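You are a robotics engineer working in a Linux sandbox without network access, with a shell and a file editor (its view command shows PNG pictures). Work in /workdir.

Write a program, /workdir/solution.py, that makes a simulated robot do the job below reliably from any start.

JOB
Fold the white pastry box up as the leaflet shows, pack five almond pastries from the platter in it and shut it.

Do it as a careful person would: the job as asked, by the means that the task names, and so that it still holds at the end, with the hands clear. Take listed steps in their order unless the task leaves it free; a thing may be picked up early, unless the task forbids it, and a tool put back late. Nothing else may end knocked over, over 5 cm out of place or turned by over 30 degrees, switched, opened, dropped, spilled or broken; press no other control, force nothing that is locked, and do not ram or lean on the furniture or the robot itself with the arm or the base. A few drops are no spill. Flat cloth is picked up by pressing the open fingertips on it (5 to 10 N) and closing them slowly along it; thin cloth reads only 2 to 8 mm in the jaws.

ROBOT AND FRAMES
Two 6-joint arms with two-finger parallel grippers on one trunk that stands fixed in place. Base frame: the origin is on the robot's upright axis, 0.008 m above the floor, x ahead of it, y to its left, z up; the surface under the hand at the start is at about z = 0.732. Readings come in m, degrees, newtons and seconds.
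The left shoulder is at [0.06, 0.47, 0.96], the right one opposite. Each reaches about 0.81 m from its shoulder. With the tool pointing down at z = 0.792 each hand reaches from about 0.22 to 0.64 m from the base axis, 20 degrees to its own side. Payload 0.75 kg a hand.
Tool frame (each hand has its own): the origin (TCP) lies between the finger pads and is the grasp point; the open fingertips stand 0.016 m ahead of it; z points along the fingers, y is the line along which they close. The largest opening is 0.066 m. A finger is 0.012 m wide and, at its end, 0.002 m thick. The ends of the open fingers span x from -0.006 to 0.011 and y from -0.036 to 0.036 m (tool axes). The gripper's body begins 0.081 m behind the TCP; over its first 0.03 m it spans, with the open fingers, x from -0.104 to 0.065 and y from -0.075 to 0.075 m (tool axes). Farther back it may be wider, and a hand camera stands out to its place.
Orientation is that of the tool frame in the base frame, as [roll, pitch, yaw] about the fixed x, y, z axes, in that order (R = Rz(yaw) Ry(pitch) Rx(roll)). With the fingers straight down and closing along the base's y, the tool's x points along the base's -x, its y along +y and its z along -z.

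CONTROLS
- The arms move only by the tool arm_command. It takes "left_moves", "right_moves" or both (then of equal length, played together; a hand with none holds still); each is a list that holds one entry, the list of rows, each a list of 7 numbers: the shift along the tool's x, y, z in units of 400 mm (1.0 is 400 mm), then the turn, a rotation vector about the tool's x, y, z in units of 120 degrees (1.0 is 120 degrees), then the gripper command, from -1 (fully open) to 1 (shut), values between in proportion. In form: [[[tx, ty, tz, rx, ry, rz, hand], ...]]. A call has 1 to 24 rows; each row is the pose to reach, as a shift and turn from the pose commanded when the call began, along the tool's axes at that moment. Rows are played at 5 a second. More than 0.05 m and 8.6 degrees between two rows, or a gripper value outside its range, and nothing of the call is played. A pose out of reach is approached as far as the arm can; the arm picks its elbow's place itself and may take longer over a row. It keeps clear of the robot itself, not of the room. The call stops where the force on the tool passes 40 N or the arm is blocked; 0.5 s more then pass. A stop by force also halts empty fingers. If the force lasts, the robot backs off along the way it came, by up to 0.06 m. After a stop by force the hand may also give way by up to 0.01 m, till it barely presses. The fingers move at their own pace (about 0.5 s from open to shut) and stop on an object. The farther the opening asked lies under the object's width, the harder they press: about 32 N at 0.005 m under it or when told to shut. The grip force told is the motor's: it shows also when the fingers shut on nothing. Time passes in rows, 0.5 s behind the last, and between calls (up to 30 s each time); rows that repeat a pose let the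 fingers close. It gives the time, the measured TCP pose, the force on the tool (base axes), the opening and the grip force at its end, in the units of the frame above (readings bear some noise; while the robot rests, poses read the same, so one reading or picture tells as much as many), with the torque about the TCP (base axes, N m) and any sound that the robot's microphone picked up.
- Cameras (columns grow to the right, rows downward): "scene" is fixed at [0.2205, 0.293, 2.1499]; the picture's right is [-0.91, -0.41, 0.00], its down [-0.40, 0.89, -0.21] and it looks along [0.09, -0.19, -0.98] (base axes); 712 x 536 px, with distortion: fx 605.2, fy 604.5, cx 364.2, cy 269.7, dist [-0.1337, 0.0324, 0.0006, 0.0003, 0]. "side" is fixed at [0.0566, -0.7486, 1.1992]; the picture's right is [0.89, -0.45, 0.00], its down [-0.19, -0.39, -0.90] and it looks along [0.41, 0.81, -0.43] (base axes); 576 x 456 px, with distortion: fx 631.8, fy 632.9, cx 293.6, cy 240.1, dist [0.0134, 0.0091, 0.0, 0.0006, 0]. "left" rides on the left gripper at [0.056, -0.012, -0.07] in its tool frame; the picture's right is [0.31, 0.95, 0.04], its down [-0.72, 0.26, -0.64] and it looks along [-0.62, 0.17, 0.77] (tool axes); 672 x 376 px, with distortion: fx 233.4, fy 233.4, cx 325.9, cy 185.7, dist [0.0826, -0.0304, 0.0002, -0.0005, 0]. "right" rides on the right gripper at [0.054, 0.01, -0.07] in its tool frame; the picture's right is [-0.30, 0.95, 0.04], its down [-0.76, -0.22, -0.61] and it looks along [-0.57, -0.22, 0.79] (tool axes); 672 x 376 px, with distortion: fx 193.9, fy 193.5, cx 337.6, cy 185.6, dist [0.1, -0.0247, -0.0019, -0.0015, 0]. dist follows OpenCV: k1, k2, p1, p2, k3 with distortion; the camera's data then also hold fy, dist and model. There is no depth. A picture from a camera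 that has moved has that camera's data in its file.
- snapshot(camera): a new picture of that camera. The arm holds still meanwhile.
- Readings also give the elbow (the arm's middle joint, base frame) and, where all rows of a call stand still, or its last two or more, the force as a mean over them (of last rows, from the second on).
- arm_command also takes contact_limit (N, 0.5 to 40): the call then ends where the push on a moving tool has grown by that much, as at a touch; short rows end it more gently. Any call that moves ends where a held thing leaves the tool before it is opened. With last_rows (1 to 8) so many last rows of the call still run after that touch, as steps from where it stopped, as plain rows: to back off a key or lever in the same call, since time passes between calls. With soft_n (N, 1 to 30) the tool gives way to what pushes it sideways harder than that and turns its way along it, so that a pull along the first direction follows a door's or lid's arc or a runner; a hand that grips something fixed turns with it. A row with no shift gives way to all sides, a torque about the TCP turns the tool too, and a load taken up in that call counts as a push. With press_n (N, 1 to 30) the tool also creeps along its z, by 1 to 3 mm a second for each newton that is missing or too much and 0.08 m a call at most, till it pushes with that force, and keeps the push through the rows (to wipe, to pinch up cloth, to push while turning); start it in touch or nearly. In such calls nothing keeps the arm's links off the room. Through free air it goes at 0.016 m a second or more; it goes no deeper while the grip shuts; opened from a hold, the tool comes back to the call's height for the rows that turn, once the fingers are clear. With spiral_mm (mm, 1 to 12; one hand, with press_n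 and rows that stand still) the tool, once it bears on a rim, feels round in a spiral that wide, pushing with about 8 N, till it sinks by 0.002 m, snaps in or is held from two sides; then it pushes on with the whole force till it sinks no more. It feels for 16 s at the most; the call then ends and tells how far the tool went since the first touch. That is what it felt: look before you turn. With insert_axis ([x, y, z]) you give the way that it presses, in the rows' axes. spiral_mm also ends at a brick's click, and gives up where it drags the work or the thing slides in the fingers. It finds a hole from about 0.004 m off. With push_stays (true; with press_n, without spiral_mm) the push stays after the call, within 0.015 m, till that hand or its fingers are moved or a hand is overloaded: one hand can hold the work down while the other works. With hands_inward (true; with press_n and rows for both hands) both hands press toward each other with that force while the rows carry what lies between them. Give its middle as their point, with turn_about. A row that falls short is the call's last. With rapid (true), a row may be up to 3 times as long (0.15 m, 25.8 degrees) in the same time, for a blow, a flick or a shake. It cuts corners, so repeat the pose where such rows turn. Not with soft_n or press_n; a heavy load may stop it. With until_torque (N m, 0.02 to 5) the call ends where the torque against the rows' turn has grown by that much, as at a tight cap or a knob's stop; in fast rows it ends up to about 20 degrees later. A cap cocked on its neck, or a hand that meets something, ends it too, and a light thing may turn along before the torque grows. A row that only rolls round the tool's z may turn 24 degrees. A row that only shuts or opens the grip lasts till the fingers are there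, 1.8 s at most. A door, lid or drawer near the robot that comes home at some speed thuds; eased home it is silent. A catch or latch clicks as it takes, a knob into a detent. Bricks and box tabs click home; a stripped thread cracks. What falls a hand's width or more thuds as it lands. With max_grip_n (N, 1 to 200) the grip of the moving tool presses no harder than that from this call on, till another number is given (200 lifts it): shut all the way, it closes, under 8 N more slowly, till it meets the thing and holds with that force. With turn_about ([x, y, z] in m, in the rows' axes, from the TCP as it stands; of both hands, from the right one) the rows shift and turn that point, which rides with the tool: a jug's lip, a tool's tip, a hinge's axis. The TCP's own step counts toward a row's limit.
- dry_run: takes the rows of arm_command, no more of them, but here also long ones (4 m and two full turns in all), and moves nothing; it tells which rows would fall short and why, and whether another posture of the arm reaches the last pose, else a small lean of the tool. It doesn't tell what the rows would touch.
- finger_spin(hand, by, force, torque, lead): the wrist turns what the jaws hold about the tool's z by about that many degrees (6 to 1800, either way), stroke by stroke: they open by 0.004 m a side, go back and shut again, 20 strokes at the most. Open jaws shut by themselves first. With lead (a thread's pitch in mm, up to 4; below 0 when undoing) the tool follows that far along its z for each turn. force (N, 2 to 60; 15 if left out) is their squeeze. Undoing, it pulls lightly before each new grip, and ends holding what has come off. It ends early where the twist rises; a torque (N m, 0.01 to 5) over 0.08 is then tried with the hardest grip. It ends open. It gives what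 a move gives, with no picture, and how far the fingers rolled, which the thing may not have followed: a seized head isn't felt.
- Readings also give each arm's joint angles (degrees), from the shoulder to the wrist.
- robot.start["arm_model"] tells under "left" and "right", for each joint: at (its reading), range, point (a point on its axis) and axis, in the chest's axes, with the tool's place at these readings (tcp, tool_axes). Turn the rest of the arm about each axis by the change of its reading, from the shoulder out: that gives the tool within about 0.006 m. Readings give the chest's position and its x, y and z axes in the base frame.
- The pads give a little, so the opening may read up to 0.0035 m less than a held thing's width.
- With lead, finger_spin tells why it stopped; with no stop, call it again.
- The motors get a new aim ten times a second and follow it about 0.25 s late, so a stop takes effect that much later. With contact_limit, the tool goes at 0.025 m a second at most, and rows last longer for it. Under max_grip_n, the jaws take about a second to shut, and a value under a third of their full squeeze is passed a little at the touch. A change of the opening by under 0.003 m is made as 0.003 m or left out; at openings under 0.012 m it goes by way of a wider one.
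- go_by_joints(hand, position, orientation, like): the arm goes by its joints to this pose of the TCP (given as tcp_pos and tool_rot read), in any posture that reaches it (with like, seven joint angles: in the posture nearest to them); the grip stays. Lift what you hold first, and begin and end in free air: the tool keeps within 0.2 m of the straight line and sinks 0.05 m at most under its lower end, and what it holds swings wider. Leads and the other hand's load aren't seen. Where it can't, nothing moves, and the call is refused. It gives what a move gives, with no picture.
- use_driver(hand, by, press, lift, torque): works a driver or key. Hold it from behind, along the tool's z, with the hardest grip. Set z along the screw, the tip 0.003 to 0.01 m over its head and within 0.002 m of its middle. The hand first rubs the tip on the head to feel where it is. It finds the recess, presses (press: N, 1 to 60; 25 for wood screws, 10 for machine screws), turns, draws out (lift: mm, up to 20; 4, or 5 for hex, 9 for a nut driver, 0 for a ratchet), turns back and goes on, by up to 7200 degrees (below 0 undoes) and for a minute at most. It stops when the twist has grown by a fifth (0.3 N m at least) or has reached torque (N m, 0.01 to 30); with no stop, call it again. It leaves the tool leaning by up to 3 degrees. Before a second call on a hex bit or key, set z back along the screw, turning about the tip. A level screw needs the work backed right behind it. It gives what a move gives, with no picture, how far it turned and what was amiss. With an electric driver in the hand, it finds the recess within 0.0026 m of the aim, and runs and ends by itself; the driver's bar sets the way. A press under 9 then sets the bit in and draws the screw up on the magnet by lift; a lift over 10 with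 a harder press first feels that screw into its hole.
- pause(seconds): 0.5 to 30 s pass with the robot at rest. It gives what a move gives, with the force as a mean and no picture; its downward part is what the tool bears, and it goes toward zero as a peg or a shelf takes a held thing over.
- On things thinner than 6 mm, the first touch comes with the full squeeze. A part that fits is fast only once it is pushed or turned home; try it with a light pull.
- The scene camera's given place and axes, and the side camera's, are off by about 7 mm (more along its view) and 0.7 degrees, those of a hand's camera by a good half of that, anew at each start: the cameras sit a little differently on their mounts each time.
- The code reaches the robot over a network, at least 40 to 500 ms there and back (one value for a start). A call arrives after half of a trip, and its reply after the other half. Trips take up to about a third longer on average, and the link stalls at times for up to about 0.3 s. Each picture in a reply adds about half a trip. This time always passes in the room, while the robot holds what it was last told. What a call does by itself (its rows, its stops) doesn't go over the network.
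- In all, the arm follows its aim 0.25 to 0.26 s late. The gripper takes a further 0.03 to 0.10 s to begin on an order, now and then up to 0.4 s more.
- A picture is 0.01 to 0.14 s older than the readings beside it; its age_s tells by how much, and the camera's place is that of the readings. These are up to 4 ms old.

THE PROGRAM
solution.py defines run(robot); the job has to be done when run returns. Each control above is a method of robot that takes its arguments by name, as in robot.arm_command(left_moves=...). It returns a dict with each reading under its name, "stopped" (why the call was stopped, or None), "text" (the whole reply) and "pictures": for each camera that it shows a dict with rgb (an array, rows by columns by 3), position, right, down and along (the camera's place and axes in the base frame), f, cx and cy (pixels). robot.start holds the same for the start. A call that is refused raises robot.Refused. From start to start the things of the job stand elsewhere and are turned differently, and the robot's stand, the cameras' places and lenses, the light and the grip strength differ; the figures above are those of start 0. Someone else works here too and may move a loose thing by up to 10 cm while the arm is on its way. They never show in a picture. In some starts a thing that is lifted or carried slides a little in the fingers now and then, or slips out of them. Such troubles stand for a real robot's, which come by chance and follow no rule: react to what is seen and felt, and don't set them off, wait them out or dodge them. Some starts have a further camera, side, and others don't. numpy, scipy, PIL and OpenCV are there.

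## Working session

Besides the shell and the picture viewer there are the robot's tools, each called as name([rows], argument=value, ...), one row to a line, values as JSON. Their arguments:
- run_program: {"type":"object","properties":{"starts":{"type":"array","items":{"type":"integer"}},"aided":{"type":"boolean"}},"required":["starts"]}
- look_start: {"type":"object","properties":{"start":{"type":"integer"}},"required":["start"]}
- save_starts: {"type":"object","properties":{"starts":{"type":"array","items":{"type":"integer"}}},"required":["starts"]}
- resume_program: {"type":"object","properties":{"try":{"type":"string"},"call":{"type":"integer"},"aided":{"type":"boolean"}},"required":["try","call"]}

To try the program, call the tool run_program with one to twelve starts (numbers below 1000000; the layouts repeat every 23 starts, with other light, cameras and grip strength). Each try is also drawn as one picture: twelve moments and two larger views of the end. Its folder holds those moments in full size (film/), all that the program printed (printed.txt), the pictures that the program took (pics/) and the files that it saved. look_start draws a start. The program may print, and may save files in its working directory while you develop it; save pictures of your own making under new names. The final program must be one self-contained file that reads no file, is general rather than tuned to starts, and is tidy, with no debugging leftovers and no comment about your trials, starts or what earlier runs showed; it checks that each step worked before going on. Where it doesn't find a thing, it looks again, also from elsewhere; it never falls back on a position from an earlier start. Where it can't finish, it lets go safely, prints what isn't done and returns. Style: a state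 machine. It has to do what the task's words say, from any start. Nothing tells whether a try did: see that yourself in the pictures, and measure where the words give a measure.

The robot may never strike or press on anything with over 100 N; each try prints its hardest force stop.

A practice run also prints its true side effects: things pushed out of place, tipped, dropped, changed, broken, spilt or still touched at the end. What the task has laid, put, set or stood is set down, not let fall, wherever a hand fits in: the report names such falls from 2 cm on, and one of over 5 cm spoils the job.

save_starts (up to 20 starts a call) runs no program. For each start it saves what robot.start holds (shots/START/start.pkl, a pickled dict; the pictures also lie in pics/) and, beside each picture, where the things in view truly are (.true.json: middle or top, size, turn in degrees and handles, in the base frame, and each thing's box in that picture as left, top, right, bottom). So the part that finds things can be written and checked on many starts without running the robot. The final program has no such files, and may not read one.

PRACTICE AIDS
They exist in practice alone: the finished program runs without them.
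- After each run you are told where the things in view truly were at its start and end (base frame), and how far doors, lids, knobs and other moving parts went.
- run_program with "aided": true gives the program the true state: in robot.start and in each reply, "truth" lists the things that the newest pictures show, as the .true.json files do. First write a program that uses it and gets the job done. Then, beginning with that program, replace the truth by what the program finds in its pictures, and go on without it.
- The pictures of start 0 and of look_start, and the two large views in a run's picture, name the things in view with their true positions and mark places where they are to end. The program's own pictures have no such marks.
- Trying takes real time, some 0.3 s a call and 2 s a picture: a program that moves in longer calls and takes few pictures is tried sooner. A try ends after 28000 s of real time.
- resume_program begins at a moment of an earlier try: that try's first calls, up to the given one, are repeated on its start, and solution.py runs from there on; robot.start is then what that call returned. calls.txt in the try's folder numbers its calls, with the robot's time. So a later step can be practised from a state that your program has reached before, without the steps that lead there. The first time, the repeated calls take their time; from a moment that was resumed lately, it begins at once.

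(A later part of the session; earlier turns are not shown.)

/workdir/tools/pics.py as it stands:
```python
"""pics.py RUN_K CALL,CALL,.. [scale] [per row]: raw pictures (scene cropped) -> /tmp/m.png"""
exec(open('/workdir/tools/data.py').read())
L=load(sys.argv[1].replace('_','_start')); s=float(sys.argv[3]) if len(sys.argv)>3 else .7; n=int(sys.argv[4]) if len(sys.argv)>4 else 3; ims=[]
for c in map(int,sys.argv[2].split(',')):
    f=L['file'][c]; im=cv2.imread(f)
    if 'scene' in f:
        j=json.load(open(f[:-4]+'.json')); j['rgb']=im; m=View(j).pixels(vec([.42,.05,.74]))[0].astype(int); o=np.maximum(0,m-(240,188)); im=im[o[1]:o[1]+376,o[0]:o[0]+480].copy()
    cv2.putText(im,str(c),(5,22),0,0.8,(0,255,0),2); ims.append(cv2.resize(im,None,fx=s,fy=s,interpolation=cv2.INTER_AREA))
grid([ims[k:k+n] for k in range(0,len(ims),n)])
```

run_program(starts=[112,80,82,91,111,71,73,75,76,77,81,83])

```text
start 112: the program ran to its end; ended at 2508 s after 1095 calls; force stops 0; side effects: almond pastry was let fall 5 cm into its place; picture: runs/074_start112/film.png
truly, at the start (base frame, m): white pastry box middle [0.322, 0.291, 0.751], turned -157.0 degrees; almond pastry middle [0.56, -0.183, 0.766], turned -86.0 degrees; white pastry box inside top [0.323, 0.289, 0.753], turned -157.0 degrees; almond pastry middle [0.676, -0.175, 0.766], turned -102.0 degrees; almond pastry middle [0.485, -0.204, 0.766], turned -91.0 degrees; almond pastry middle [0.61, -0.199, 0.766], turned 93.0 degrees; almond pastry middle [0.422, -0.214, 0.766], turned -78.0 degrees; white pastry box right lid wing middle [0.295, 0.029, 0.751], turned to 0.0 degrees (shut 90.0, open 0.0); white pastry box right back ear middle [0.242, 0.131, 0.751], turned to 0.0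 degrees (shut 90.0, open 0.0); white pastry box lid middle [0.41, 0.081, 0.751], turned to 0.0 degrees (shut 90.0, open 0.0); white pastry box back wall middle [0.367, 0.184, 0.751], turned to -0.0 degrees (shut 90.0, open 0.0); white pastry box lid flap middle [0.452, -0.017, 0.751], turned to 0.0 degrees (shut 90.0, open 0.0); white pastry box right side middle [0.197, 0.238, 0.751], turned to 0.0 degrees (shut 90.0, open 0.0); platter middle [0.555, -0.198, 0.755], turned 106.0 degrees; white pastry box left lid wing middle [0.528, 0.128, 0.751], turned to 0.0 degrees (shut 90.0, open 0.0); white pastry box left back ear middle [0.492, 0.237, 0.751], turned to 0.0 degrees (shut 90.0, open 0.0)
truly, at the end (base frame, m): white pastry box middle [0.339, 0.058, 0.751], turned -10.0 degrees; almond pastry middle [0.46, 0.0, 0.762], turned -100.0 degrees; white pastry box inside top [0.339, 0.06, 0.753], turned -10.0 degrees; almond pastry middle [0.349, 0.117, 0.765], turned 170.0 degrees; almond pastry middle [0.397, 0.024, 0.765], turned -100.0 degrees; almond pastry middle [0.355, 0.033, 0.765], turned -101.0 degrees; almond pastry middle [0.422, -0.214, 0.766], turned -78.0 degrees
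truly, parts that move: white pastry box right lid wing turns from 90 (shut) to 0 (open) degrees: 0 at the start, 0 to 158.5 on the way, 90.8 at the end; white pastry box right back ear turns from 90 (shut) to 0 (open) degrees: 0 at the start, -67 to 150.8 on the way, 89.8 at the end; white pastry box lid turns from 90 (shut) to 0 (open) degrees: 0 at the start, -2.1 to 21.5 on the way, 7.5 at the end; white pastry box back wall turns from 90 (shut) to 0 (open) degrees: -0 at the start, -6.7 to 90.5 on the way, 39 at the end; white pastry box lid flap turns from 90 (shut) to 0 (open) degrees: 0 at the start, 0 to 97.1 on the way, 51.8 at the end; white pastry box right side turns from 90 (shut) to 0 (open) degrees: 0 at the start, 0 to 159.3 on the way, 90.5 at the end; white pastry box left lid wing turns from 90 (shut) to 0 (open) degrees: 0 at the start, 0 to 158.6 on the way, 93.1 at the end; white pastry box left back ear turns from 90 (shut) to 0 (open) degrees: 0 at the start, -69.1 to 151.8 on the way, 90 at the end

start 80: the program ran to its end; ended at 1922 s after 803 calls; force stops 2, the hardest at 40 N; side effects: none; picture: runs/074_start80/film.png
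truly, at the start (base frame, m): white pastry box middle [0.401, 0.173, 0.734], turned 5.0 degrees; almond pastry middle [0.469, -0.163, 0.748], turned 123.0 degrees; white pastry box inside top [0.401, 0.175, 0.735], turned 5.0 degrees; almond pastry middle [0.42, -0.216, 0.748], turned 115.0 degrees; almond pastry middle [0.611, -0.042, 0.748], turned 128.0 degrees; almond pastry middle [0.574, -0.099, 0.748], turned -45.0 degrees; almond pastry middle [0.514, -0.125, 0.748], turned 137.0 degrees; platter middle [0.516, -0.138, 0.737], turned -52.0 degrees; white pastry box front wall middle [0.411, 0.057, 0.734], turned to -0.0 degrees (shut 90.0, open 0.0); white pastry box left front ear middle [0.276, 0.044, 0.734], turned to -0.0 degrees (shut 90.0, open 0.0); white pastry box wall top middle [0.414, 0.03, 0.734], turned to -0.0 degrees (shut 90.0, open 0.0); white pastry box left side middle [0.265, 0.161, 0.734], turned to 0.0 degrees (shut 90.0, open 0.0); white pastry box inner wall middle [0.416, 0.002, 0.734], turned to -0.0 degrees (shut 90.0, open 0.0); white pastry box back wall middle [0.391, 0.289, 0.734], turned to -0.0 degrees (shut 90.0, open 0.0); white pastry box left back ear middle [0.256, 0.277, 0.734], turned to 0.0 degrees (shut 90.0, open 0.0); white pastry box right front ear middle [0.547, 0.068, 0.734], turned to -0.0 degrees (shut 90.0, open 0.0)
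truly, at the end (base frame, m): white pastry box middle [0.363, 0.063, 0.734], turned 7.0 degrees; almond pastry middle [0.357, 0.122, 0.747], turned 9.0 degrees; white pastry box inside top [0.363, 0.065, 0.735], turned 7.0 degrees; almond pastry middle [0.433, 0.053, 0.747], turned -84.0 degrees; almond pastry middle [0.389, 0.047, 0.747], turned 97.0 degrees; almond pastry middle [0.344, 0.038, 0.747], turned 97.0 degrees; almond pastry middle [0.302, 0.032, 0.747], turned 97.0 degrees
truly, parts that move: white pastry box front wall turns from 90 (shut) to 0 (open) degrees: -0 at the start, -0.4 to 90.5 on the way, 89.4 at the end; white pastry box left front ear turns from 90 (shut) to 0 (open) degrees: -0 at the start, -73 to 150.2 on the way, 89.6 at the end; white pastry box wall top turns from 90 (shut) to 0 (open) degrees: -0 at the start, -0.1 to 109.1 on the way, 93 at the end; white pastry box left side turns from 90 (shut) to 0 (open) degrees: 0 at the start, 0 to 160.6 on the way, 89.5 at the end; white pastry box inner wall turns from 90 (shut) to 0 (open) degrees: -0 at the start, -0 to 107.4 on the way, 86.2 at the end; white pastry box back wall turns from 90 (shut) to 0 (open) degrees: -0 at the start, -1.9 to 90.5 on the way, 87.5 at the end; white pastry box left back ear turns from 90 (shut) to 0 (open) degrees: 0 at the start, -73.4 to 155.2 on the way, 89.4 at the end; white pastry box right front ear turns from 90 (shut) to 0 (open) degrees: -0 at the start, -50.8 to 142.3 on the way, 89.6 at the end

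start 82: the program ran to its end; ended at 1536 s after 711 calls; force stops 0; side effects: none; picture: runs/074_start82/film.png
truly, at the start (base frame, m): white pastry box middle [0.453, 0.077, 0.746], turned -7.0 degrees; almond pastry middle [0.339, -0.287, 0.762], turned -101.0 degrees; white pastry box inside top [0.453, 0.079, 0.748], turned -7.0 degrees; almond pastry middle [0.288, -0.258, 0.762], turned -114.0 degrees; almond pastry middle [0.237, -0.21, 0.762], turned 69.0 degrees; almond pastry middle [0.408, -0.314, 0.762], turned -127.0 degrees; almond pastry middle [0.448, -0.344, 0.762], turned 57.0 degrees; white pastry box left front ear middle [0.303, -0.022, 0.746], turned to -0.0 degrees (shut 90.0, open 0.0); white pastry box left side middle [0.318, 0.095, 0.746], turned to 0.0 degrees (shut 90.0, open 0.0); white pastry box front wall middle [0.438, -0.038, 0.746], turned to -0.0 degrees (shut 90.0, open 0.0); white pastry box wall top middle [0.434, -0.066, 0.746], turned to -0.0 degrees (shut 90.0, open 0.0); platter middle [0.351, -0.282, 0.75], turned -118.0 degrees; white pastry box inner wall middle [0.431, -0.093, 0.746], turned to -0.0 degrees (shut 90.0, open 0.0); white pastry box left back ear middle [0.333, 0.209, 0.746], turned to 0.0 degrees (shut 90.0, open 0.0); white pastry box back wall middle [0.468, 0.192, 0.746], turned to -0.0 degrees (shut 90.0, open 0.0); white pastry box right front ear middle [0.573, -0.057, 0.746], turned to -0.0 degrees (shut 90.0, open 0.0)
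truly, at the end (base frame, m): white pastry box middle [0.351, 0.056, 0.746], turned -10.0 degrees; almond pastry middle [0.364, 0.119, 0.761], turned -10.0 degrees; white pastry box inside top [0.351, 0.058, 0.748], turned -10.0 degrees; almond pastry middle [0.41, 0.025, 0.761], turned 79.0 degrees; almond pastry middle [0.37, 0.038, 0.761], turned -99.0 degrees; almond pastry middle [0.326, 0.044, 0.761], turned 79.0 degrees; almond pastry middle [0.284, 0.052, 0.761], turned -100.0 degrees
truly, parts that move: white pastry box left front ear turns from 90 (shut) to 0 (open) degrees: -0 at the start, -72.1 to 150.1 on the way, 89.6 at the end; white pastry box left side turns from 90 (shut) to 0 (open) degrees: 0 at the start, -0.1 to 160.4 on the way, 91.1 at the end; white pastry box front wall turns from 90 (shut) to 0 (open) degrees: -0 at the start, -1.1 to 90.6 on the way, 89.4 at the end; white pastry box wall top turns from 90 (shut) to 0 (open) degrees: -0 at the start, -0.1 to 110.4 on the way, 91.7 at the end; white pastry box inner wall turns from 90 (shut) to 0 (open) degrees: -0 at the start, -0 to 108.9 on the way, 87.5 at the end; white pastry box left back ear turns from 90 (shut) to 0 (open) degrees: 0 at the start, -72.5 to 150.8 on the way, 89.5 at the end; white pastry box back wall turns from 90 (shut) to 0 (open) degrees: -0 at the start, -2.5 to 90.5 on the way, 87.5 at the end; white pastry box right front ear turns from 90 (shut) to 0 (open) degrees: -0 at the start, -74.3 to 143.7 on the way, 89.6 at the end

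start 91: the program ran to its end; ended at 2590 s after 1336 calls; force stops 0; side effects: none; picture: runs/074_start91/film.png
truly, at the start (base frame, m): white pastry box middle [0.423, 0.257, 0.745], turned 0.0 degrees; almond pastry middle [0.478, -0.097, 0.761], turned -77.0 degrees; white pastry box inside top [0.423, 0.259, 0.747], turned 0.0 degrees; almond pastry middle [0.405, -0.11, 0.761], turned -40.0 degrees; almond pastry middle [0.604, -0.071, 0.761], turned -92.0 degrees; almond pastry middle [0.537, -0.07, 0.761], turned -76.0 degrees; almond pastry middle [0.332, -0.133, 0.761], turned 109.0 degrees; platter middle [0.478, -0.1, 0.749], turned 105.0 degrees; white pastry box inner wall middle [0.423, 0.086, 0.745], turned to -0.0 degrees (shut 90.0, open 0.0); white pastry box left front ear middle [0.287, 0.14, 0.745], turned to -0.0 degrees (shut 90.0, open 0.0); white pastry box left side middle [0.287, 0.258, 0.745], turned to 0.0 degrees (shut 90.0, open 0.0); white pastry box front wall middle [0.423, 0.141, 0.745], turned to -0.0 degrees (shut 90.0, open 0.0); white pastry box wall top middle [0.423, 0.113, 0.745], turned to -0.0 degrees (shut 90.0, open 0.0); white pastry box left back ear middle [0.288, 0.373, 0.745], turned to 0.0 degrees (shut 90.0, open 0.0); white pastry box back wall middle [0.424, 0.373, 0.745], turned to -0.0 degrees (shut 90.0, open 0.0); white pastry box right front ear middle [0.559, 0.139, 0.745], turned to -0.0 degrees (shut 90.0, open 0.0)
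truly, at the end (base frame, m): white pastry box middle [0.362, 0.085, 0.745], turned 7.0 degrees; almond pastry middle [0.356, 0.144, 0.76], turned -173.0 degrees; white pastry box inside top [0.362, 0.086, 0.747], turned 7.0 degrees; almond pastry middle [0.431, 0.075, 0.76], turned -83.0 degrees; almond pastry middle [0.386, 0.066, 0.76], turned -83.0 degrees; almond pastry middle [0.344, 0.06, 0.76], turned -83.0 degrees; almond pastry middle [0.332, -0.133, 0.761], turned 109.0 degrees
truly, parts that move: white pastry box inner wall turns from 90 (shut) to 0 (open) degrees: -0 at the start, -0 to 110.1 on the way, 86.3 at the end; white pastry box left front ear turns from 90 (shut) to 0 (open) degrees: -0 at the start, -71.9 to 151.7 on the way, 89.6 at the end; white pastry box left side turns from 90 (shut) to 0 (open) degrees: 0 at the start, -0.1 to 160.3 on the way, 90.2 at the end; white pastry box front wall turns from 90 (shut) to 0 (open) degrees: -0 at the start, -0.4 to 90.6 on the way, 89.4 at the end; white pastry box wall top turns from 90 (shut) to 0 (open) degrees: -0 at the start, -0.1 to 104.4 on the way, 92.9 at the end; white pastry box left back ear turns from 90 (shut) to 0 (open) degrees: 0 at the start, -72.3 to 151.9 on the way, 90 at the end; white pastry box back wall turns from 90 (shut) to 0 (open) degrees: -0 at the start, -6.7 to 90.5 on the way, 41.6 at the end; white pastry box right front ear turns from 90 (shut) to 0 (open) degrees: -0 at the start, -74.7 to 148.8 on the way, 89.6 at the end

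start 111: the program ran to its end; ended at 1569 s after 719 calls; force stops 0; side effects: none; picture: runs/074_start111/film.png
truly, at the start (base frame, m): white pastry box middle [0.445, 0.16, 0.738], turned 14.0 degrees; almond pastry middle [0.419, -0.33, 0.751], turned -33.0 degrees; white pastry box inside top [0.445, 0.162, 0.739], turned 14.0 degrees; almond pastry middle [0.427, -0.274, 0.751], turned 154.0 degrees; almond pastry middle [0.452, -0.204, 0.751], turned -15.0 degrees; almond pastry middle [0.468, -0.116, 0.751], turned 165.0 degrees; almond pastry middle [0.381, -0.387, 0.751], turned 145.0 degrees; white pastry box left front ear middle [0.342, 0.013, 0.738], turned to -0.0 degrees (shut 90.0, open 0.0); white pastry box left side middle [0.313, 0.127, 0.738], turned to 0.0 degrees (shut 90.0, open 0.0); white pastry box front wall middle [0.474, 0.048, 0.738], turned to -0.0 degrees (shut 90.0, open 0.0); white pastry box wall top middle [0.481, 0.021, 0.738], turned to -0.0 degrees (shut 90.0, open 0.0); white pastry box inner wall middle [0.487, -0.006, 0.738], turned to -0.0 degrees (shut 90.0, open 0.0); white pastry box left back ear middle [0.285, 0.239, 0.738], turned to 0.0 degrees (shut 90.0, open 0.0); white pastry box back wall middle [0.416, 0.273, 0.738], turned to -0.0 degrees (shut 90.0, open 0.0); platter middle [0.426, -0.263, 0.741], turned 166.0 degrees; white pastry box right front ear middle [0.606, 0.08, 0.738], turned to -0.0 degrees (shut 90.0, open 0.0)
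truly, at the end (base frame, m): white pastry box middle [0.362, 0.068, 0.738], turned 4.0 degrees; almond pastry middle [0.354, 0.132, 0.75], turned -175.0 degrees; white pastry box inside top [0.362, 0.069, 0.739], turned 4.0 degrees; almond pastry middle [0.428, 0.055, 0.75], turned -86.0 degrees; almond pastry middle [0.384, 0.048, 0.75], turned 95.0 degrees; almond pastry middle [0.34, 0.042, 0.75], turned -86.0 degrees; almond pastry middle [0.296, 0.042, 0.75], turned 94.0 degrees
truly, parts that move: white pastry box left front ear turns from 90 (shut) to 0 (open) degrees: -0 at the start, -73.8 to 153.1 on the way, 89.6 at the end; white pastry box left side turns from 90 (shut) to 0 (open) degrees: 0 at the start, 0 to 160.9 on the way, 90.2 at the end; white pastry box front wall turns from 90 (shut) to 0 (open) degrees: -0 at the start, -1.2 to 90.5 on the way, 89.4 at the end; white pastry box wall top turns from 90 (shut) to 0 (open) degrees: -0 at the start, -0.1 to 103.6 on the way, 91.2 at the end; white pastry box inner wall turns from 90 (shut) to 0 (open) degrees: -0 at the start, -0 to 109.1 on the way, 87.9 at the end; white pastry box left back ear turns from 90 (shut) to 0 (open) degrees: 0 at the start, -74.2 to 152.1 on the way, 89.4 at the end; white pastry box back wall turns from 90 (shut) to 0 (open) degrees: -0 at the start, -2.7 to 90.5 on the way, 87.5 at the end; white pastry box right front ear turns from 90 (shut) to 0 (open) degrees: -0 at the start, -75.8 to 144.4 on the way, 89.6 at the end

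start 71: the program ran to its end; ended at 1672 s after 779 calls; force stops 1, the hardest at 40 N; side effects: none; picture: runs/074_start71/film.png
truly, at the start (base frame, m): white pastry box middle [0.411, 0.199, 0.741], turned 0.0 degrees; almond pastry middle [0.442, -0.242, 0.756], turned -24.0 degrees; white pastry box inside top [0.411, 0.201, 0.743], turned 0.0 degrees; almond pastry middle [0.414, -0.311, 0.756], turned 137.0 degrees; almond pastry middle [0.486, -0.195, 0.756], turned -28.0 degrees; almond pastry middle [0.548, -0.108, 0.756], turned -23.0 degrees; almond pastry middle [0.532, -0.158, 0.756], turned 157.0 degrees; platter middle [0.49, -0.202, 0.745], turned 145.0 degrees; white pastry box left front ear middle [0.274, 0.083, 0.741], turned to -0.0 degrees (shut 90.0, open 0.0); white pastry box front wall middle [0.41, 0.083, 0.741], turned to -0.0 degrees (shut 90.0, open 0.0); white pastry box wall top middle [0.41, 0.055, 0.741], turned to -0.0 degrees (shut 90.0, open 0.0); white pastry box inner wall middle [0.41, 0.028, 0.741], turned to -0.0 degrees (shut 90.0, open 0.0); white pastry box left side middle [0.275, 0.201, 0.741], turned to 0.0 degrees (shut 90.0, open 0.0); white pastry box right front ear middle [0.546, 0.081, 0.741], turned to -0.0 degrees (shut 90.0, open 0.0); white pastry box left back ear middle [0.276, 0.316, 0.741], turned to 0.0 degrees (shut 90.0, open 0.0); white pastry box back wall middle [0.412, 0.316, 0.741], turned to -0.0 degrees (shut 90.0, open 0.0)
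truly, at the end (base frame, m): white pastry box middle [0.36, 0.062, 0.741], turned 1.0 degrees; almond pastry middle [0.356, 0.126, 0.754], turned 1.0 degrees; white pastry box inside top [0.359, 0.063, 0.743], turned 1.0 degrees; almond pastry middle [0.424, 0.051, 0.754], turned -88.0 degrees; almond pastry middle [0.38, 0.04, 0.754], turned -89.0 degrees; almond pastry middle [0.336, 0.039, 0.754], turned -89.0 degrees; almond pastry middle [0.291, 0.039, 0.754], turned 91.0 degrees
truly, parts that move: white pastry box left front ear turns from 90 (shut) to 0 (open) degrees: -0 at the start, -70.3 to 148.1 on the way, 89.6 at the end; white pastry box front wall turns from 90 (shut) to 0 (open) degrees: -0 at the start, -0.7 to 90.6 on the way, 89.4 at the end; white pastry box wall top turns from 90 (shut) to 0 (open) degrees: -0 at the start, -0.1 to 103.3 on the way, 91 at the end; white pastry box inner wall turns from 90 (shut) to 0 (open) degrees: -0 at the start, -0 to 109.5 on the way, 88.2 at the end; white pastry box left side turns from 90 (shut) to 0 (open) degrees: 0 at the start, 0 to 159.8 on the way, 90.2 at the end; white pastry box right front ear turns from 90 (shut) to 0 (open) degrees: -0 at the start, -67.6 to 142.4 on the way, 89.6 at the end; white pastry box left back ear turns from 90 (shut) to 0 (open) degrees: 0 at the start, -70.7 to 151.5 on the way, 89.4 at the end; white pastry box back wall turns from 90 (shut) to 0 (open) degrees: -0 at the start, -2.8 to 90.5 on the way, 87.5 at the end

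start 73: the program ran to its end; ended at 1490 s after 709 calls; force stops 0; side effects: none; picture: runs/074_start73/film.png
truly, at the start (base frame, m): white pastry box middle [0.452, 0.27, 0.733], turned 10.0 degrees; almond pastry middle [0.478, -0.143, 0.747], turned 58.0 degrees; white pastry box inside top [0.451, 0.271, 0.734], turned 10.0 degrees; almond pastry middle [0.671, -0.212, 0.747], turned 77.0 degrees; almond pastry middle [0.619, -0.17, 0.747], turned 65.0 degrees; almond pastry middle [0.431, -0.094, 0.747], turned 61.0 degrees; almond pastry middle [0.552, -0.142, 0.747], turned -106.0 degrees; white pastry box left front ear middle [0.338, 0.13, 0.733], turned to -0.0 degrees (shut 90.0, open 0.0); white pastry box left side middle [0.318, 0.246, 0.733], turned to 0.0 degrees (shut 90.0, open 0.0); white pastry box front wall middle [0.472, 0.155, 0.733], turned to -0.0 degrees (shut 90.0, open 0.0); white pastry box wall top middle [0.477, 0.128, 0.733], turned to -0.0 degrees (shut 90.0, open 0.0); white pastry box inner wall middle [0.482, 0.101, 0.733], turned to -0.0 degrees (shut 90.0, open 0.0); white pastry box left back ear middle [0.298, 0.36, 0.733], turned to 0.0 degrees (shut 90.0, open 0.0); white pastry box back wall middle [0.431, 0.384, 0.733], turned to -0.0 degrees (shut 90.0, open 0.0); white pastry box right front ear middle [0.606, 0.178, 0.733], turned to -0.0 degrees (shut 90.0, open 0.0); white pastry box right side middle [0.586, 0.293, 0.733], turned to 0.0 degrees (shut 90.0, open 0.0)
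truly, at the end (base frame, m): white pastry box middle [0.37, 0.072, 0.733], turned 8.0 degrees; almond pastry middle [0.362, 0.138, 0.746], turned 10.0 degrees; white pastry box inside top [0.37, 0.074, 0.734], turned 8.0 degrees; almond pastry middle [0.437, 0.061, 0.746], turned 99.0 degrees; almond pastry middle [0.394, 0.056, 0.746], turned -81.0 degrees; almond pastry middle [0.349, 0.051, 0.746], turned 98.0 degrees; almond pastry middle [0.304, 0.044, 0.746], turned 98.0 degrees
truly, parts that move: white pastry box left front ear turns from 90 (shut) to 0 (open) degrees: -0 at the start, -69.3 to 152.6 on the way, 89.6 at the end; white pastry box left side turns from 90 (shut) to 0 (open) degrees: 0 at the start, 0 to 159.5 on the way, 89.3 at the end; white pastry box front wall turns from 90 (shut) to 0 (open) degrees: -0 at the start, -0.4 to 90.5 on the way, 89.4 at the end; white pastry box wall top turns from 90 (shut) to 0 (open) degrees: -0 at the start, -0.1 to 99.5 on the way, 90.4 at the end; white pastry box inner wall turns from 90 (shut) to 0 (open) degrees: -0 at the start, -0 to 109.7 on the way, 88.8 at the end; white pastry box left back ear turns from 90 (shut) to 0 (open) degrees: 0 at the start, -69.6 to 151.4 on the way, 89.6 at the end; white pastry box back wall turns from 90 (shut) to 0 (open) degrees: -0 at the start, -7 to 90.5 on the way, 89.6 at the end; white pastry box right front ear turns from 90 (shut) to 0 (open) degrees: -0 at the start, -36.6 to 152.7 on the way, 89.6 at the end

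start 75: the program ran to its end; ended at 1656 s after 747 calls; force stops 0; side effects: none; picture: runs/074_start75/film.png
truly, at the start (base frame, m): white pastry box middle [0.418, 0.186, 0.738], turned 16.0 degrees; almond pastry middle [0.377, -0.111, 0.751], turned 67.0 degrees; white pastry box inside top [0.417, 0.188, 0.739], turned 16.0 degrees; almond pastry middle [0.448, -0.142, 0.751], turned 63.0 degrees; almond pastry middle [0.552, -0.229, 0.751], turned -116.0 degrees; almond pastry middle [0.49, -0.187, 0.751], turned 72.0 degrees; almond pastry middle [0.611, -0.239, 0.751], turned 53.0 degrees; white pastry box left front ear middle [0.319, 0.036, 0.738], turned to -0.0 degrees (shut 90.0, open 0.0); white pastry box left side middle [0.287, 0.149, 0.738], turned to 0.0 degrees (shut 90.0, open 0.0); platter middle [0.491, -0.184, 0.741], turned -115.0 degrees; white pastry box front wall middle [0.449, 0.075, 0.738], turned to -0.0 degrees (shut 90.0, open 0.0); white pastry box wall top middle [0.457, 0.048, 0.738], turned to -0.0 degrees (shut 90.0, open 0.0); white pastry box inner wall middle [0.465, 0.021, 0.738], turned to -0.0 degrees (shut 90.0, open 0.0); white pastry box left back ear middle [0.255, 0.261, 0.738], turned to 0.0 degrees (shut 90.0, open 0.0); white pastry box back wall middle [0.386, 0.298, 0.738], turned to -0.0 degrees (shut 90.0, open 0.0); white pastry box right front ear middle [0.581, 0.111, 0.738], turned to -0.0 degrees (shut 90.0, open 0.0)
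truly, at the end (base frame, m): white pastry box middle [0.374, 0.055, 0.738], turned 0.0 degrees; almond pastry middle [0.373, 0.12, 0.75], turned 1.0 degrees; white pastry box inside top [0.374, 0.057, 0.739], turned 0.0 degrees; almond pastry middle [0.435, 0.035, 0.75], turned -90.0 degrees; almond pastry middle [0.392, 0.032, 0.75], turned -90.0 degrees; almond pastry middle [0.349, 0.038, 0.75], turned 89.0 degrees; almond pastry middle [0.306, 0.038, 0.75], turned 90.0 degrees
truly, parts that move: white pastry box left front ear turns from 90 (shut) to 0 (open) degrees: -0 at the start, -74 to 151.1 on the way, 89.6 at the end; white pastry box left side turns from 90 (shut) to 0 (open) degrees: 0 at the start, 0 to 160.9 on the way, 90.1 at the end; white pastry box front wall turns from 90 (shut) to 0 (open) degrees: -0 at the start, -0.9 to 90.6 on the way, 89.4 at the end; white pastry box wall top turns from 90 (shut) to 0 (open) degrees: -0 at the start, -0.1 to 106.4 on the way, 92.6 at the end; white pastry box inner wall turns from 90 (shut) to 0 (open) degrees: -0 at the start, -0 to 108.8 on the way, 86.6 at the end; white pastry box left back ear turns from 90 (shut) to 0 (open) degrees: 0 at the start, -74.4 to 151.8 on the way, 89.4 at the end; white pastry box back wall turns from 90 (shut) to 0 (open) degrees: -0 at the start, -2.8 to 90.5 on the way, 87.5 at the end; white pastry box right front ear turns from 90 (shut) to 0 (open) degrees: -0 at the start, -74.2 to 143 on the way, 89.6 at the end

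start 76: the program ran to its end; ended at 2127 s after 892 calls; force stops 4, the hardest at 40 N; side effects: none; picture: runs/074_start76/film.png
truly, at the start (base frame, m): white pastry box middle [0.444, 0.232, 0.741], turned 12.0 degrees; almond pastry middle [0.62, -0.166, 0.755], turned -108.0 degrees; white pastry box inside top [0.444, 0.234, 0.742], turned 12.0 degrees; almond pastry middle [0.498, -0.151, 0.755], turned -117.0 degrees; almond pastry middle [0.568, -0.132, 0.755], turned 87.0 degrees; almond pastry middle [0.445, -0.142, 0.755], turned 66.0 degrees; almond pastry middle [0.679, -0.165, 0.755], turned 59.0 degrees; platter middle [0.567, -0.141, 0.744], turned 83.0 degrees; white pastry box left front ear middle [0.336, 0.088, 0.741], turned to -0.0 degrees (shut 90.0, open 0.0); white pastry box left side middle [0.311, 0.203, 0.741], turned to 0.0 degrees (shut 90.0, open 0.0); white pastry box inner wall middle [0.481, 0.064, 0.741], turned to -0.0 degrees (shut 90.0, open 0.0); white pastry box wall top middle [0.475, 0.091, 0.741], turned to -0.0 degrees (shut 90.0, open 0.0); white pastry box front wall middle [0.469, 0.118, 0.741], turned to -0.0 degrees (shut 90.0, open 0.0); white pastry box left back ear middle [0.287, 0.316, 0.741], turned to 0.0 degrees (shut 90.0, open 0.0); white pastry box back wall middle [0.42, 0.346, 0.741], turned to -0.0 degrees (shut 90.0, open 0.0)
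truly, at the end (base frame, m): white pastry box middle [0.504, -0.004, 0.741], turned 2.0 degrees; almond pastry middle [0.499, 0.056, 0.754], turned 0.0 degrees; white pastry box inside top [0.504, -0.003, 0.742], turned 2.0 degrees; almond pastry middle [0.569, -0.023, 0.754], turned -90.0 degrees; almond pastry middle [0.522, -0.026, 0.754], turned 91.0 degrees; almond pastry middle [0.477, -0.021, 0.754], turned -89.0 degrees; almond pastry middle [0.432, -0.024, 0.754], turned 90.0 degrees
truly, parts that move: white pastry box left front ear turns from 90 (shut) to 0 (open) degrees: -0 at the start, -71.3 to 152.9 on the way, 89.6 at the end; white pastry box left side turns from 90 (shut) to 0 (open) degrees: 0 at the start, 0 to 160.1 on the way, 89.2 at the end; white pastry box inner wall turns from 90 (shut) to 0 (open) degrees: -0 at the start, -0 to 109.6 on the way, 89.2 at the end; white pastry box wall top turns from 90 (shut) to 0 (open) degrees: -0 at the start, -0.1 to 101.3 on the way, 90 at the end; white pastry box front wall turns from 90 (shut) to 0 (open) degrees: -0 at the start, -1.4 to 90.6 on the way, 89.4 at the end; white pastry box left back ear turns from 90 (shut) to 0 (open) degrees: 0 at the start, -71.6 to 154 on the way, 91.9 at the end; white pastry box back wall turns from 90 (shut) to 0 (open) degrees: -0 at the start, -2.4 to 90.5 on the way, 53 at the end; white pastry box lid turns from 90 (shut) to 0 (open) degrees: 0 at the start, -2.9 to 88.2 on the way, 55 at the end

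start 77: the program ran to its end; ended at 1573 s after 747 calls; force stops 0; side effects: none; picture: runs/074_start77/film.png
truly, at the start (base frame, m): white pastry box middle [0.39, 0.177, 0.749], turned 17.0 degrees; almond pastry middle [0.583, -0.17, 0.762], turned -109.0 degrees; white pastry box inside top [0.389, 0.179, 0.75], turned 17.0 degrees; almond pastry middle [0.518, -0.147, 0.762], turned -82.0 degrees; almond pastry middle [0.457, -0.174, 0.762], turned 90.0 degrees; almond pastry middle [0.406, -0.147, 0.762], turned -87.0 degrees; almond pastry middle [0.327, -0.132, 0.762], turned 90.0 degrees; platter middle [0.459, -0.155, 0.752], turned 86.0 degrees; white pastry box front wall middle [0.423, 0.066, 0.749], turned to -0.0 degrees (shut 90.0, open 0.0); white pastry box left front ear middle [0.293, 0.025, 0.749], turned to -0.0 degrees (shut 90.0, open 0.0); white pastry box left side middle [0.259, 0.138, 0.749], turned to 0.0 degrees (shut 90.0, open 0.0); white pastry box wall top middle [0.431, 0.039, 0.749], turned to -0.0 degrees (shut 90.0, open 0.0); white pastry box inner wall middle [0.439, 0.013, 0.749], turned to -0.0 degrees (shut 90.0, open 0.0); white pastry box left back ear middle [0.226, 0.248, 0.749], turned to 0.0 degrees (shut 90.0, open 0.0); white pastry box back wall middle [0.356, 0.288, 0.749], turned to -0.0 degrees (shut 90.0, open 0.0); white pastry box right front ear middle [0.554, 0.104, 0.749], turned to -0.0 degrees (shut 90.0, open 0.0)
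truly, at the end (base frame, m): white pastry box middle [0.363, 0.074, 0.749], turned 7.0 degrees; almond pastry middle [0.356, 0.141, 0.761], turned -173.0 degrees; white pastry box inside top [0.363, 0.076, 0.75], turned 7.0 degrees; almond pastry middle [0.43, 0.069, 0.761], turned -82.0 degrees; almond pastry middle [0.387, 0.06, 0.761], turned 97.0 degrees; almond pastry middle [0.342, 0.053, 0.761], turned -83.0 degrees; almond pastry middle [0.298, 0.052, 0.761], turned 96.0 degrees
truly, parts that move: white pastry box front wall turns from 90 (shut) to 0 (open) degrees: -0 at the start, -1.1 to 90.5 on the way, 89.4 at the end; white pastry box left front ear turns from 90 (shut) to 0 (open) degrees: -0 at the start, -72 to 152 on the way, 89.6 at the end; white pastry box left side turns from 90 (shut) to 0 (open) degrees: 0 at the start, 0 to 160.3 on the way, 90.2 at the end; white pastry box wall top turns from 90 (shut) to 0 (open) degrees: -0 at the start, -0.1 to 103 on the way, 90.8 at the end; white pastry box inner wall turns from 90 (shut) to 0 (open) degrees: -0 at the start, -0 to 110 on the way, 88.4 at the end; white pastry box left back ear turns from 90 (shut) to 0 (open) degrees: 0 at the start, -72.4 to 155.9 on the way, 89.4 at the end; white pastry box back wall turns from 90 (shut) to 0 (open) degrees: -0 at the start, -5.4 to 90.5 on the way, 87.5 at the end; white pastry box right front ear turns from 90 (shut) to 0 (open) degrees: -0 at the start, -31.8 to 139.8 on the way, 89.6 at the end

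start 81: the program ran to its end; ended at 1666 s after 791 calls; force stops 1, the hardest at 40 N; side effects: none; picture: runs/074_start81/film.png
truly, at the start (base frame, m): white pastry box middle [0.369, 0.103, 0.747], turned 9.0 degrees; almond pastry middle [0.47, -0.23, 0.761], turned 87.0 degrees; white pastry box inside top [0.368, 0.105, 0.749], turned 9.0 degrees; almond pastry middle [0.529, -0.21, 0.761], turned -78.0 degrees; almond pastry middle [0.341, -0.235, 0.761], turned -82.0 degrees; almond pastry middle [0.394, -0.228, 0.761], turned -76.0 degrees; almond pastry middle [0.591, -0.154, 0.761], turned 109.0 degrees; platter middle [0.463, -0.215, 0.751], turned 109.0 degrees; white pastry box left side middle [0.234, 0.081, 0.747], turned to 0.0 degrees (shut 90.0, open 0.0); white pastry box left front ear middle [0.253, -0.035, 0.747], turned to -0.0 degrees (shut 90.0, open 0.0); white pastry box front wall middle [0.387, -0.012, 0.747], turned to -0.0 degrees (shut 90.0, open 0.0); white pastry box inner wall middle [0.396, -0.066, 0.747], turned to -0.0 degrees (shut 90.0, open 0.0); white pastry box wall top middle [0.392, -0.039, 0.747], turned to -0.0 degrees (shut 90.0, open 0.0); white pastry box left back ear middle [0.216, 0.195, 0.747], turned to 0.0 degrees (shut 90.0, open 0.0); white pastry box back wall middle [0.35, 0.218, 0.747], turned to -0.0 degrees (shut 90.0, open 0.0); white pastry box right side middle [0.503, 0.125, 0.747], turned to 0.0 degrees (shut 90.0, open 0.0)
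truly, at the end (base frame, m): white pastry box middle [0.363, 0.077, 0.747], turned 7.0 degrees; almond pastry middle [0.361, 0.14, 0.761], turned -176.0 degrees; white pastry box inside top [0.363, 0.078, 0.749], turned 7.0 degrees; almond pastry middle [0.429, 0.071, 0.761], turned -83.0 degrees; almond pastry middle [0.385, 0.065, 0.761], turned 96.0 degrees; almond pastry middle [0.341, 0.058, 0.761], turned -85.0 degrees; almond pastry middle [0.299, 0.046, 0.761], turned -83.0 degrees
truly, parts that move: white pastry box left side turns from 90 (shut) to 0 (open) degrees: 0 at the start, 0 to 160.3 on the way, 90.3 at the end; white pastry box left front ear turns from 90 (shut) to 0 (open) degrees: -0 at the start, -71.9 to 150 on the way, 89.6 at the end; white pastry box front wall turns from 90 (shut) to 0 (open) degrees: -0 at the start, -1 to 90.5 on the way, 89.4 at the end; white pastry box inner wall turns from 90 (shut) to 0 (open) degrees: -0 at the start, -0 to 109.1 on the way, 87.2 at the end; white pastry box wall top turns from 90 (shut) to 0 (open) degrees: -0 at the start, -0.1 to 101.1 on the way, 92 at the end; white pastry box left back ear turns from 90 (shut) to 0 (open) degrees: 0 at the start, -72.3 to 149.5 on the way, 89.5 at the end; white pastry box back wall turns from 90 (shut) to 0 (open) degrees: -0 at the start, -2.9 to 90.5 on the way, 87.5 at the end; white pastry box right side turns from 90 (shut) to 0 (open) degrees: 0 at the start, 0 to 161.3 on the way, 90.3 at the end

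start 83: the program ran to its end; ended at 2095 s after 889 calls; force stops 0; side effects: none; picture: runs/074_start83/film.png
truly, at the start (base frame, m): white pastry box middle [0.35, 0.287, 0.748], turned -15.0 degrees; almond pastry middle [0.38, -0.118, 0.762], turned 101.0 degrees; white pastry box inside top [0.35, 0.288, 0.749], turned -15.0 degrees; almond pastry middle [0.544, -0.006, 0.762], turned 121.0 degrees; almond pastry middle [0.329, -0.16, 0.762], turned 126.0 degrees; almond pastry middle [0.498, -0.061, 0.762], turned 106.0 degrees; almond pastry middle [0.442, -0.069, 0.762], turned 113.0 degrees; white pastry box front wall middle [0.32, 0.174, 0.748], turned to -0.0 degrees (shut 90.0, open 0.0); platter middle [0.437, -0.078, 0.752], turned -60.0 degrees; white pastry box wall top middle [0.313, 0.147, 0.748], turned to -0.0 degrees (shut 90.0, open 0.0); white pastry box right front ear middle [0.451, 0.138, 0.748], turned to -0.0 degrees (shut 90.0, open 0.0); white pastry box inner wall middle [0.305, 0.121, 0.748], turned to -0.0 degrees (shut 90.0, open 0.0); white pastry box right side middle [0.481, 0.252, 0.748], turned to 0.0 degrees (shut 90.0, open 0.0); white pastry box left front ear middle [0.188, 0.208, 0.748], turned to -0.0 degrees (shut 90.0, open 0.0); white pastry box left side middle [0.218, 0.322, 0.748], turned to 0.0 degrees (shut 90.0, open 0.0); white pastry box back wall middle [0.379, 0.399, 0.748], turned to -0.0 degrees (shut 90.0, open 0.0)
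truly, at the end (base frame, m): white pastry box middle [0.343, 0.107, 0.748], turned 9.0 degrees; almond pastry middle [0.324, 0.165, 0.761], turned 9.0 degrees; white pastry box inside top [0.342, 0.109, 0.749], turned 9.0 degrees; almond pastry middle [0.41, 0.104, 0.761], turned 100.0 degrees; almond pastry middle [0.366, 0.093, 0.761], turned 100.0 degrees; almond pastry middle [0.322, 0.089, 0.761], turned 99.0 degrees; almond pastry middle [0.277, 0.079, 0.761], turned 99.0 degrees
truly, parts that move: white pastry box front wall turns from 90 (shut) to 0 (open) degrees: -0 at the start, -0.1 to 90.5 on the way, 89.4 at the end; white pastry box wall top turns from 90 (shut) to 0 (open) degrees: -0 at the start, -0.1 to 106.1 on the way, 93 at the end; white pastry box right front ear turns from 90 (shut) to 0 (open) degrees: -0 at the start, -74.3 to 151.3 on the way, 89.6 at the end; white pastry box inner wall turns from 90 (shut) to 0 (open) degrees: -0 at the start, -0 to 110.7 on the way, 86.2 at the end; white pastry box right side turns from 90 (shut) to 0 (open) degrees: 0 at the start, 0 to 161 on the way, 89.8 at the end; white pastry box left front ear turns from 90 (shut) to 0 (open) degrees: -0 at the start, -72.2 to 152.5 on the way, 89.6 at the end; white pastry box left side turns from 90 (shut) to 0 (open) degrees: 0 at the start, 0 to 160.3 on the way, 90.3 at the end; white pastry box back wall turns from 90 (shut) to 0 (open) degrees: -0 at the start, -7.8 to 90.5 on the way, 87.5 at the end
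```

```bash
cd /workdir; cat > tools/whiles.sh <<'EOF'
#!/bin/bash
cd /workdir; for d in runs/$1_*; do grep -h "^While\|^SHOVE\|Error" $d/out.txt | awk -v d=$(basename $d | sed s/start//) '{sub(/^While /,""); gsub(/\(the readings.*/,""); gsub(/the force on the tool passed its limit at/,"F"); gsub(/stopped in row [0-9]+ /,""); print d, $0}' ; done | grep -v "has been moved\|not where it was" | sort | uniq -c | cut -c5-130
EOF
chmod +x tools/whiles.sh; tools/whiles.sh 074; awk '/ slot /{f=1} f' runs/074_start112/out.txt | grep -v ">> move_pastry\|hover" | cut -c1-110 | head -48
```

```text
  7 074_112 packing the pastries: the pastry is not between the fingers
  1 074_71 locking the inner wall: (left hand): F 40 N 
  4 074_76 shutting the box: (left hand): F 40 N 
  1 074_76 shutting the box: stopped (right hand): the held thing left the tool; the commanded pose is now the measured one
  3 074_76 shutting the box: the box doesn't look as it should
  2 074_80 locking the inner wall: (left hand): F 40 N 
  1 074_81 locking the inner wall: (left hand): F 40 N 
 18 074_91 packing the pastries: no further pastry is in sight and in reach
548 slot 1 right gap 0.051 tilt [-18. -18.]  
551 at r266,-280,15 e2,-1,4 F-14,-4,7 g50/0  
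552 grip r267,-280,11 e3,-1,2 F-12,-4,6 g30/3  
554 carried r64,-21,68 e-3,-1,-2 F-10,-14,2 g28/4  
   ! 556 stopped in row 20 (right hand): the held thing left the tool; the commanded pose is now the measured 
556 down r271,-278,19 e7,2,10 F-4,-2,2 g19/2  
While packing the pastries: the box has been moved
566 see m0.024 B329,95 -3 flap=45 nbe=92 fbe=91
571 pastries 1 111,-301 174,-287 246,-260 369,-245 298,-271
572 pastries 1 111,-301 174,-287 246,-260 369,-245 298,-271
572 t1406 >> drag 348,64/-4 far side
577 towed l129,-69,29 e-2,2,-3 F-12,14,5 g2/20  
586 see m0.014 B345,63 -4 flap=50
591 pastries 1 98,-268 160,-253 232,-226 355,-208 285,-236
592 pastries 1 98,-268 160,-253 232,-226 355,-208 285,-236
597 slot 1 right gap 0.051 tilt [-26. -26.]  
600 at r354,-217,14 e0,2,0 F-17,-8,5 g50/0  
601 grip r356,-218,12 e2,0,2 F-9,-4,5 g29/3  
   ! 602 stopped in row 17 (right hand): the held thing left the tool; the commanded pose is now the measured 
603 carried r65,-20,66 e-2,0,-4 F-2,-5,0 g13/0  
While packing the pastries: the pastry is not between the fingers
610 see m0.019 B304,85 -12 back=34 lid=16 flap=37
622 pastries 3 179,-264 238,-240 306,-203 360,-206
632 pastries 3 179,-264 238,-240 306,-203 360,-206
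632 t1541 >> drag 339,58/-10 far side
637 towed l153,-52,33 e0,2,1 F-13,13,7 g2/21  
645 see m0.016 B339,60 -10
657 pastries 3 128,-253 189,-231 258,-198 312,-204
667 pastries 3 128,-253 189,-232 258,-198 312,-204
671 slot 0 right gap 0.050 tilt [-10. -26.]  
674 at r313,-205,8 e0,-1,-1 F-18,-10,4 g50/0  
675 grip r314,-205,6 e2,-1,-2 F-16,-7,4 g30/3  
677 carried r0,61,65 e0,1,-5 F-10,-16,0 g30/3  
679 down r-1,60,11 e-1,0,-1 F1,1,5 g30/3  
688 see m0.017 B339,59 -10 flap=48
700 pastries 3 128,-252 189,-230 258,-198 -1,61
710 pastries 3 128,-252 189,-230 258,-198 -1,61
714 slot 1 right gap 0.051 tilt [0. 0.]  
717 at r259,-197,4 e0,0,-2 F3,1,4 g50/0  
718 grip r259,-197,3 e0,-1,-3 F-3,-1,4 g30/2  
720 carried r65,-20,70 e-1,0,0 F-12,-17,0 g30/2  
722 down r63,-21,2 e-3,-1,-3 F-10,-16,5 g30/3  
731 see m0.018 B339,59 -10
743 pastries 3 129,-252 189,-231 62,-22 -1,61
753 pastries 3 129,-252 189,-231 62,-22 -1,61
757 slot 2 right gap 0.051 tilt [0. 0.]  
760 at r189,-232,5 e-1,-1,-1 F0,1,3 g51/0  
761 grip r190,-231,4 e-1,0,-2 F-4,-1,3 g29/3  
```

```bash
cd /workdir && awk '/ slot /{f=1} f' runs/074_start112/out.txt | grep -v ">> move_pastry" | cut -c1-110 | tail -n +57 | head -22; echo; grep -m1 -B7 "no further" runs/074_start91/out.txt | cut -c1-110; python3 tools/pics.py 074_112 548,554,555,597,603,657 0.75 3
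```

```text
786 pastries 3 129,-252 21,-19 62,-22 -1,61
789 pastries 1 129,-252 21,-19 62,-22 -1,61 225,-367
793 slot 3 right gap 0.051 tilt [0. 0.]  
793 hover 1 129,-252 21,-19 62,-22 -1,61 228,-382
796 at r227,-383,5 e-1,-1,0 F1,0,5 g51/0  
797 grip r226,-383,3 e-2,-2,-3 F-5,-1,3 g0/0  
While packing the pastries: the pastry is not between the fingers
806 see m0.019 B339,59 -10
811 pastries 1 129,-252 21,-19 62,-22 -1,61 232,-377
812 pastries 1 129,-252 21,-19 62,-22 -1,61 231,-378
While packing the pastries: the pastry is not where it was
823 see m0.018 B339,59 -10
828 pastries 1 130,-252 21,-19 63,-22 -1,61 232,-377
829 pastries 1 130,-252 21,-19 63,-22 -1,61 232,-376
While packing the pastries: the pastry is not where it was
840 see m0.019 B339,59 -10
845 pastries 1 130,-252 21,-19 63,-22 -1,61 232,-377
846 pastries 1 130,-252 21,-19 63,-22 -1,61 232,-377
850 slot 3 right gap 0.051 tilt [0. 0.]  
850 hover 1 130,-252 21,-19 63,-22 -1,61 230,-389
853 at r229,-390,5 e-1,-1,-1 F3,1,4 g50/0  
854 grip r227,-390,3 e-4,-1,-3 F0,0,3 g0/11  

756 at r13,-198,4 e-2,-1,-2 F0,-2,3 g50/0  
757 grip r12,-198,2 e-3,0,-4 F0,0,2 g26/6  
759 carried r-23,-21,67 e-1,-1,-3 F-4,-6,1 g26/6  
761 down r-24,-20,2 e-2,0,-3 F1,2,3 g26/6  
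771 see m0.018 B366,84 7
785 pastries 3 -23,-19 20,-18 64,-17 0,59
795 pastries 3 -23,-19 20,-18 64,-17 0,59
While packing the pastries: no further pastry is in sight and in reach
```

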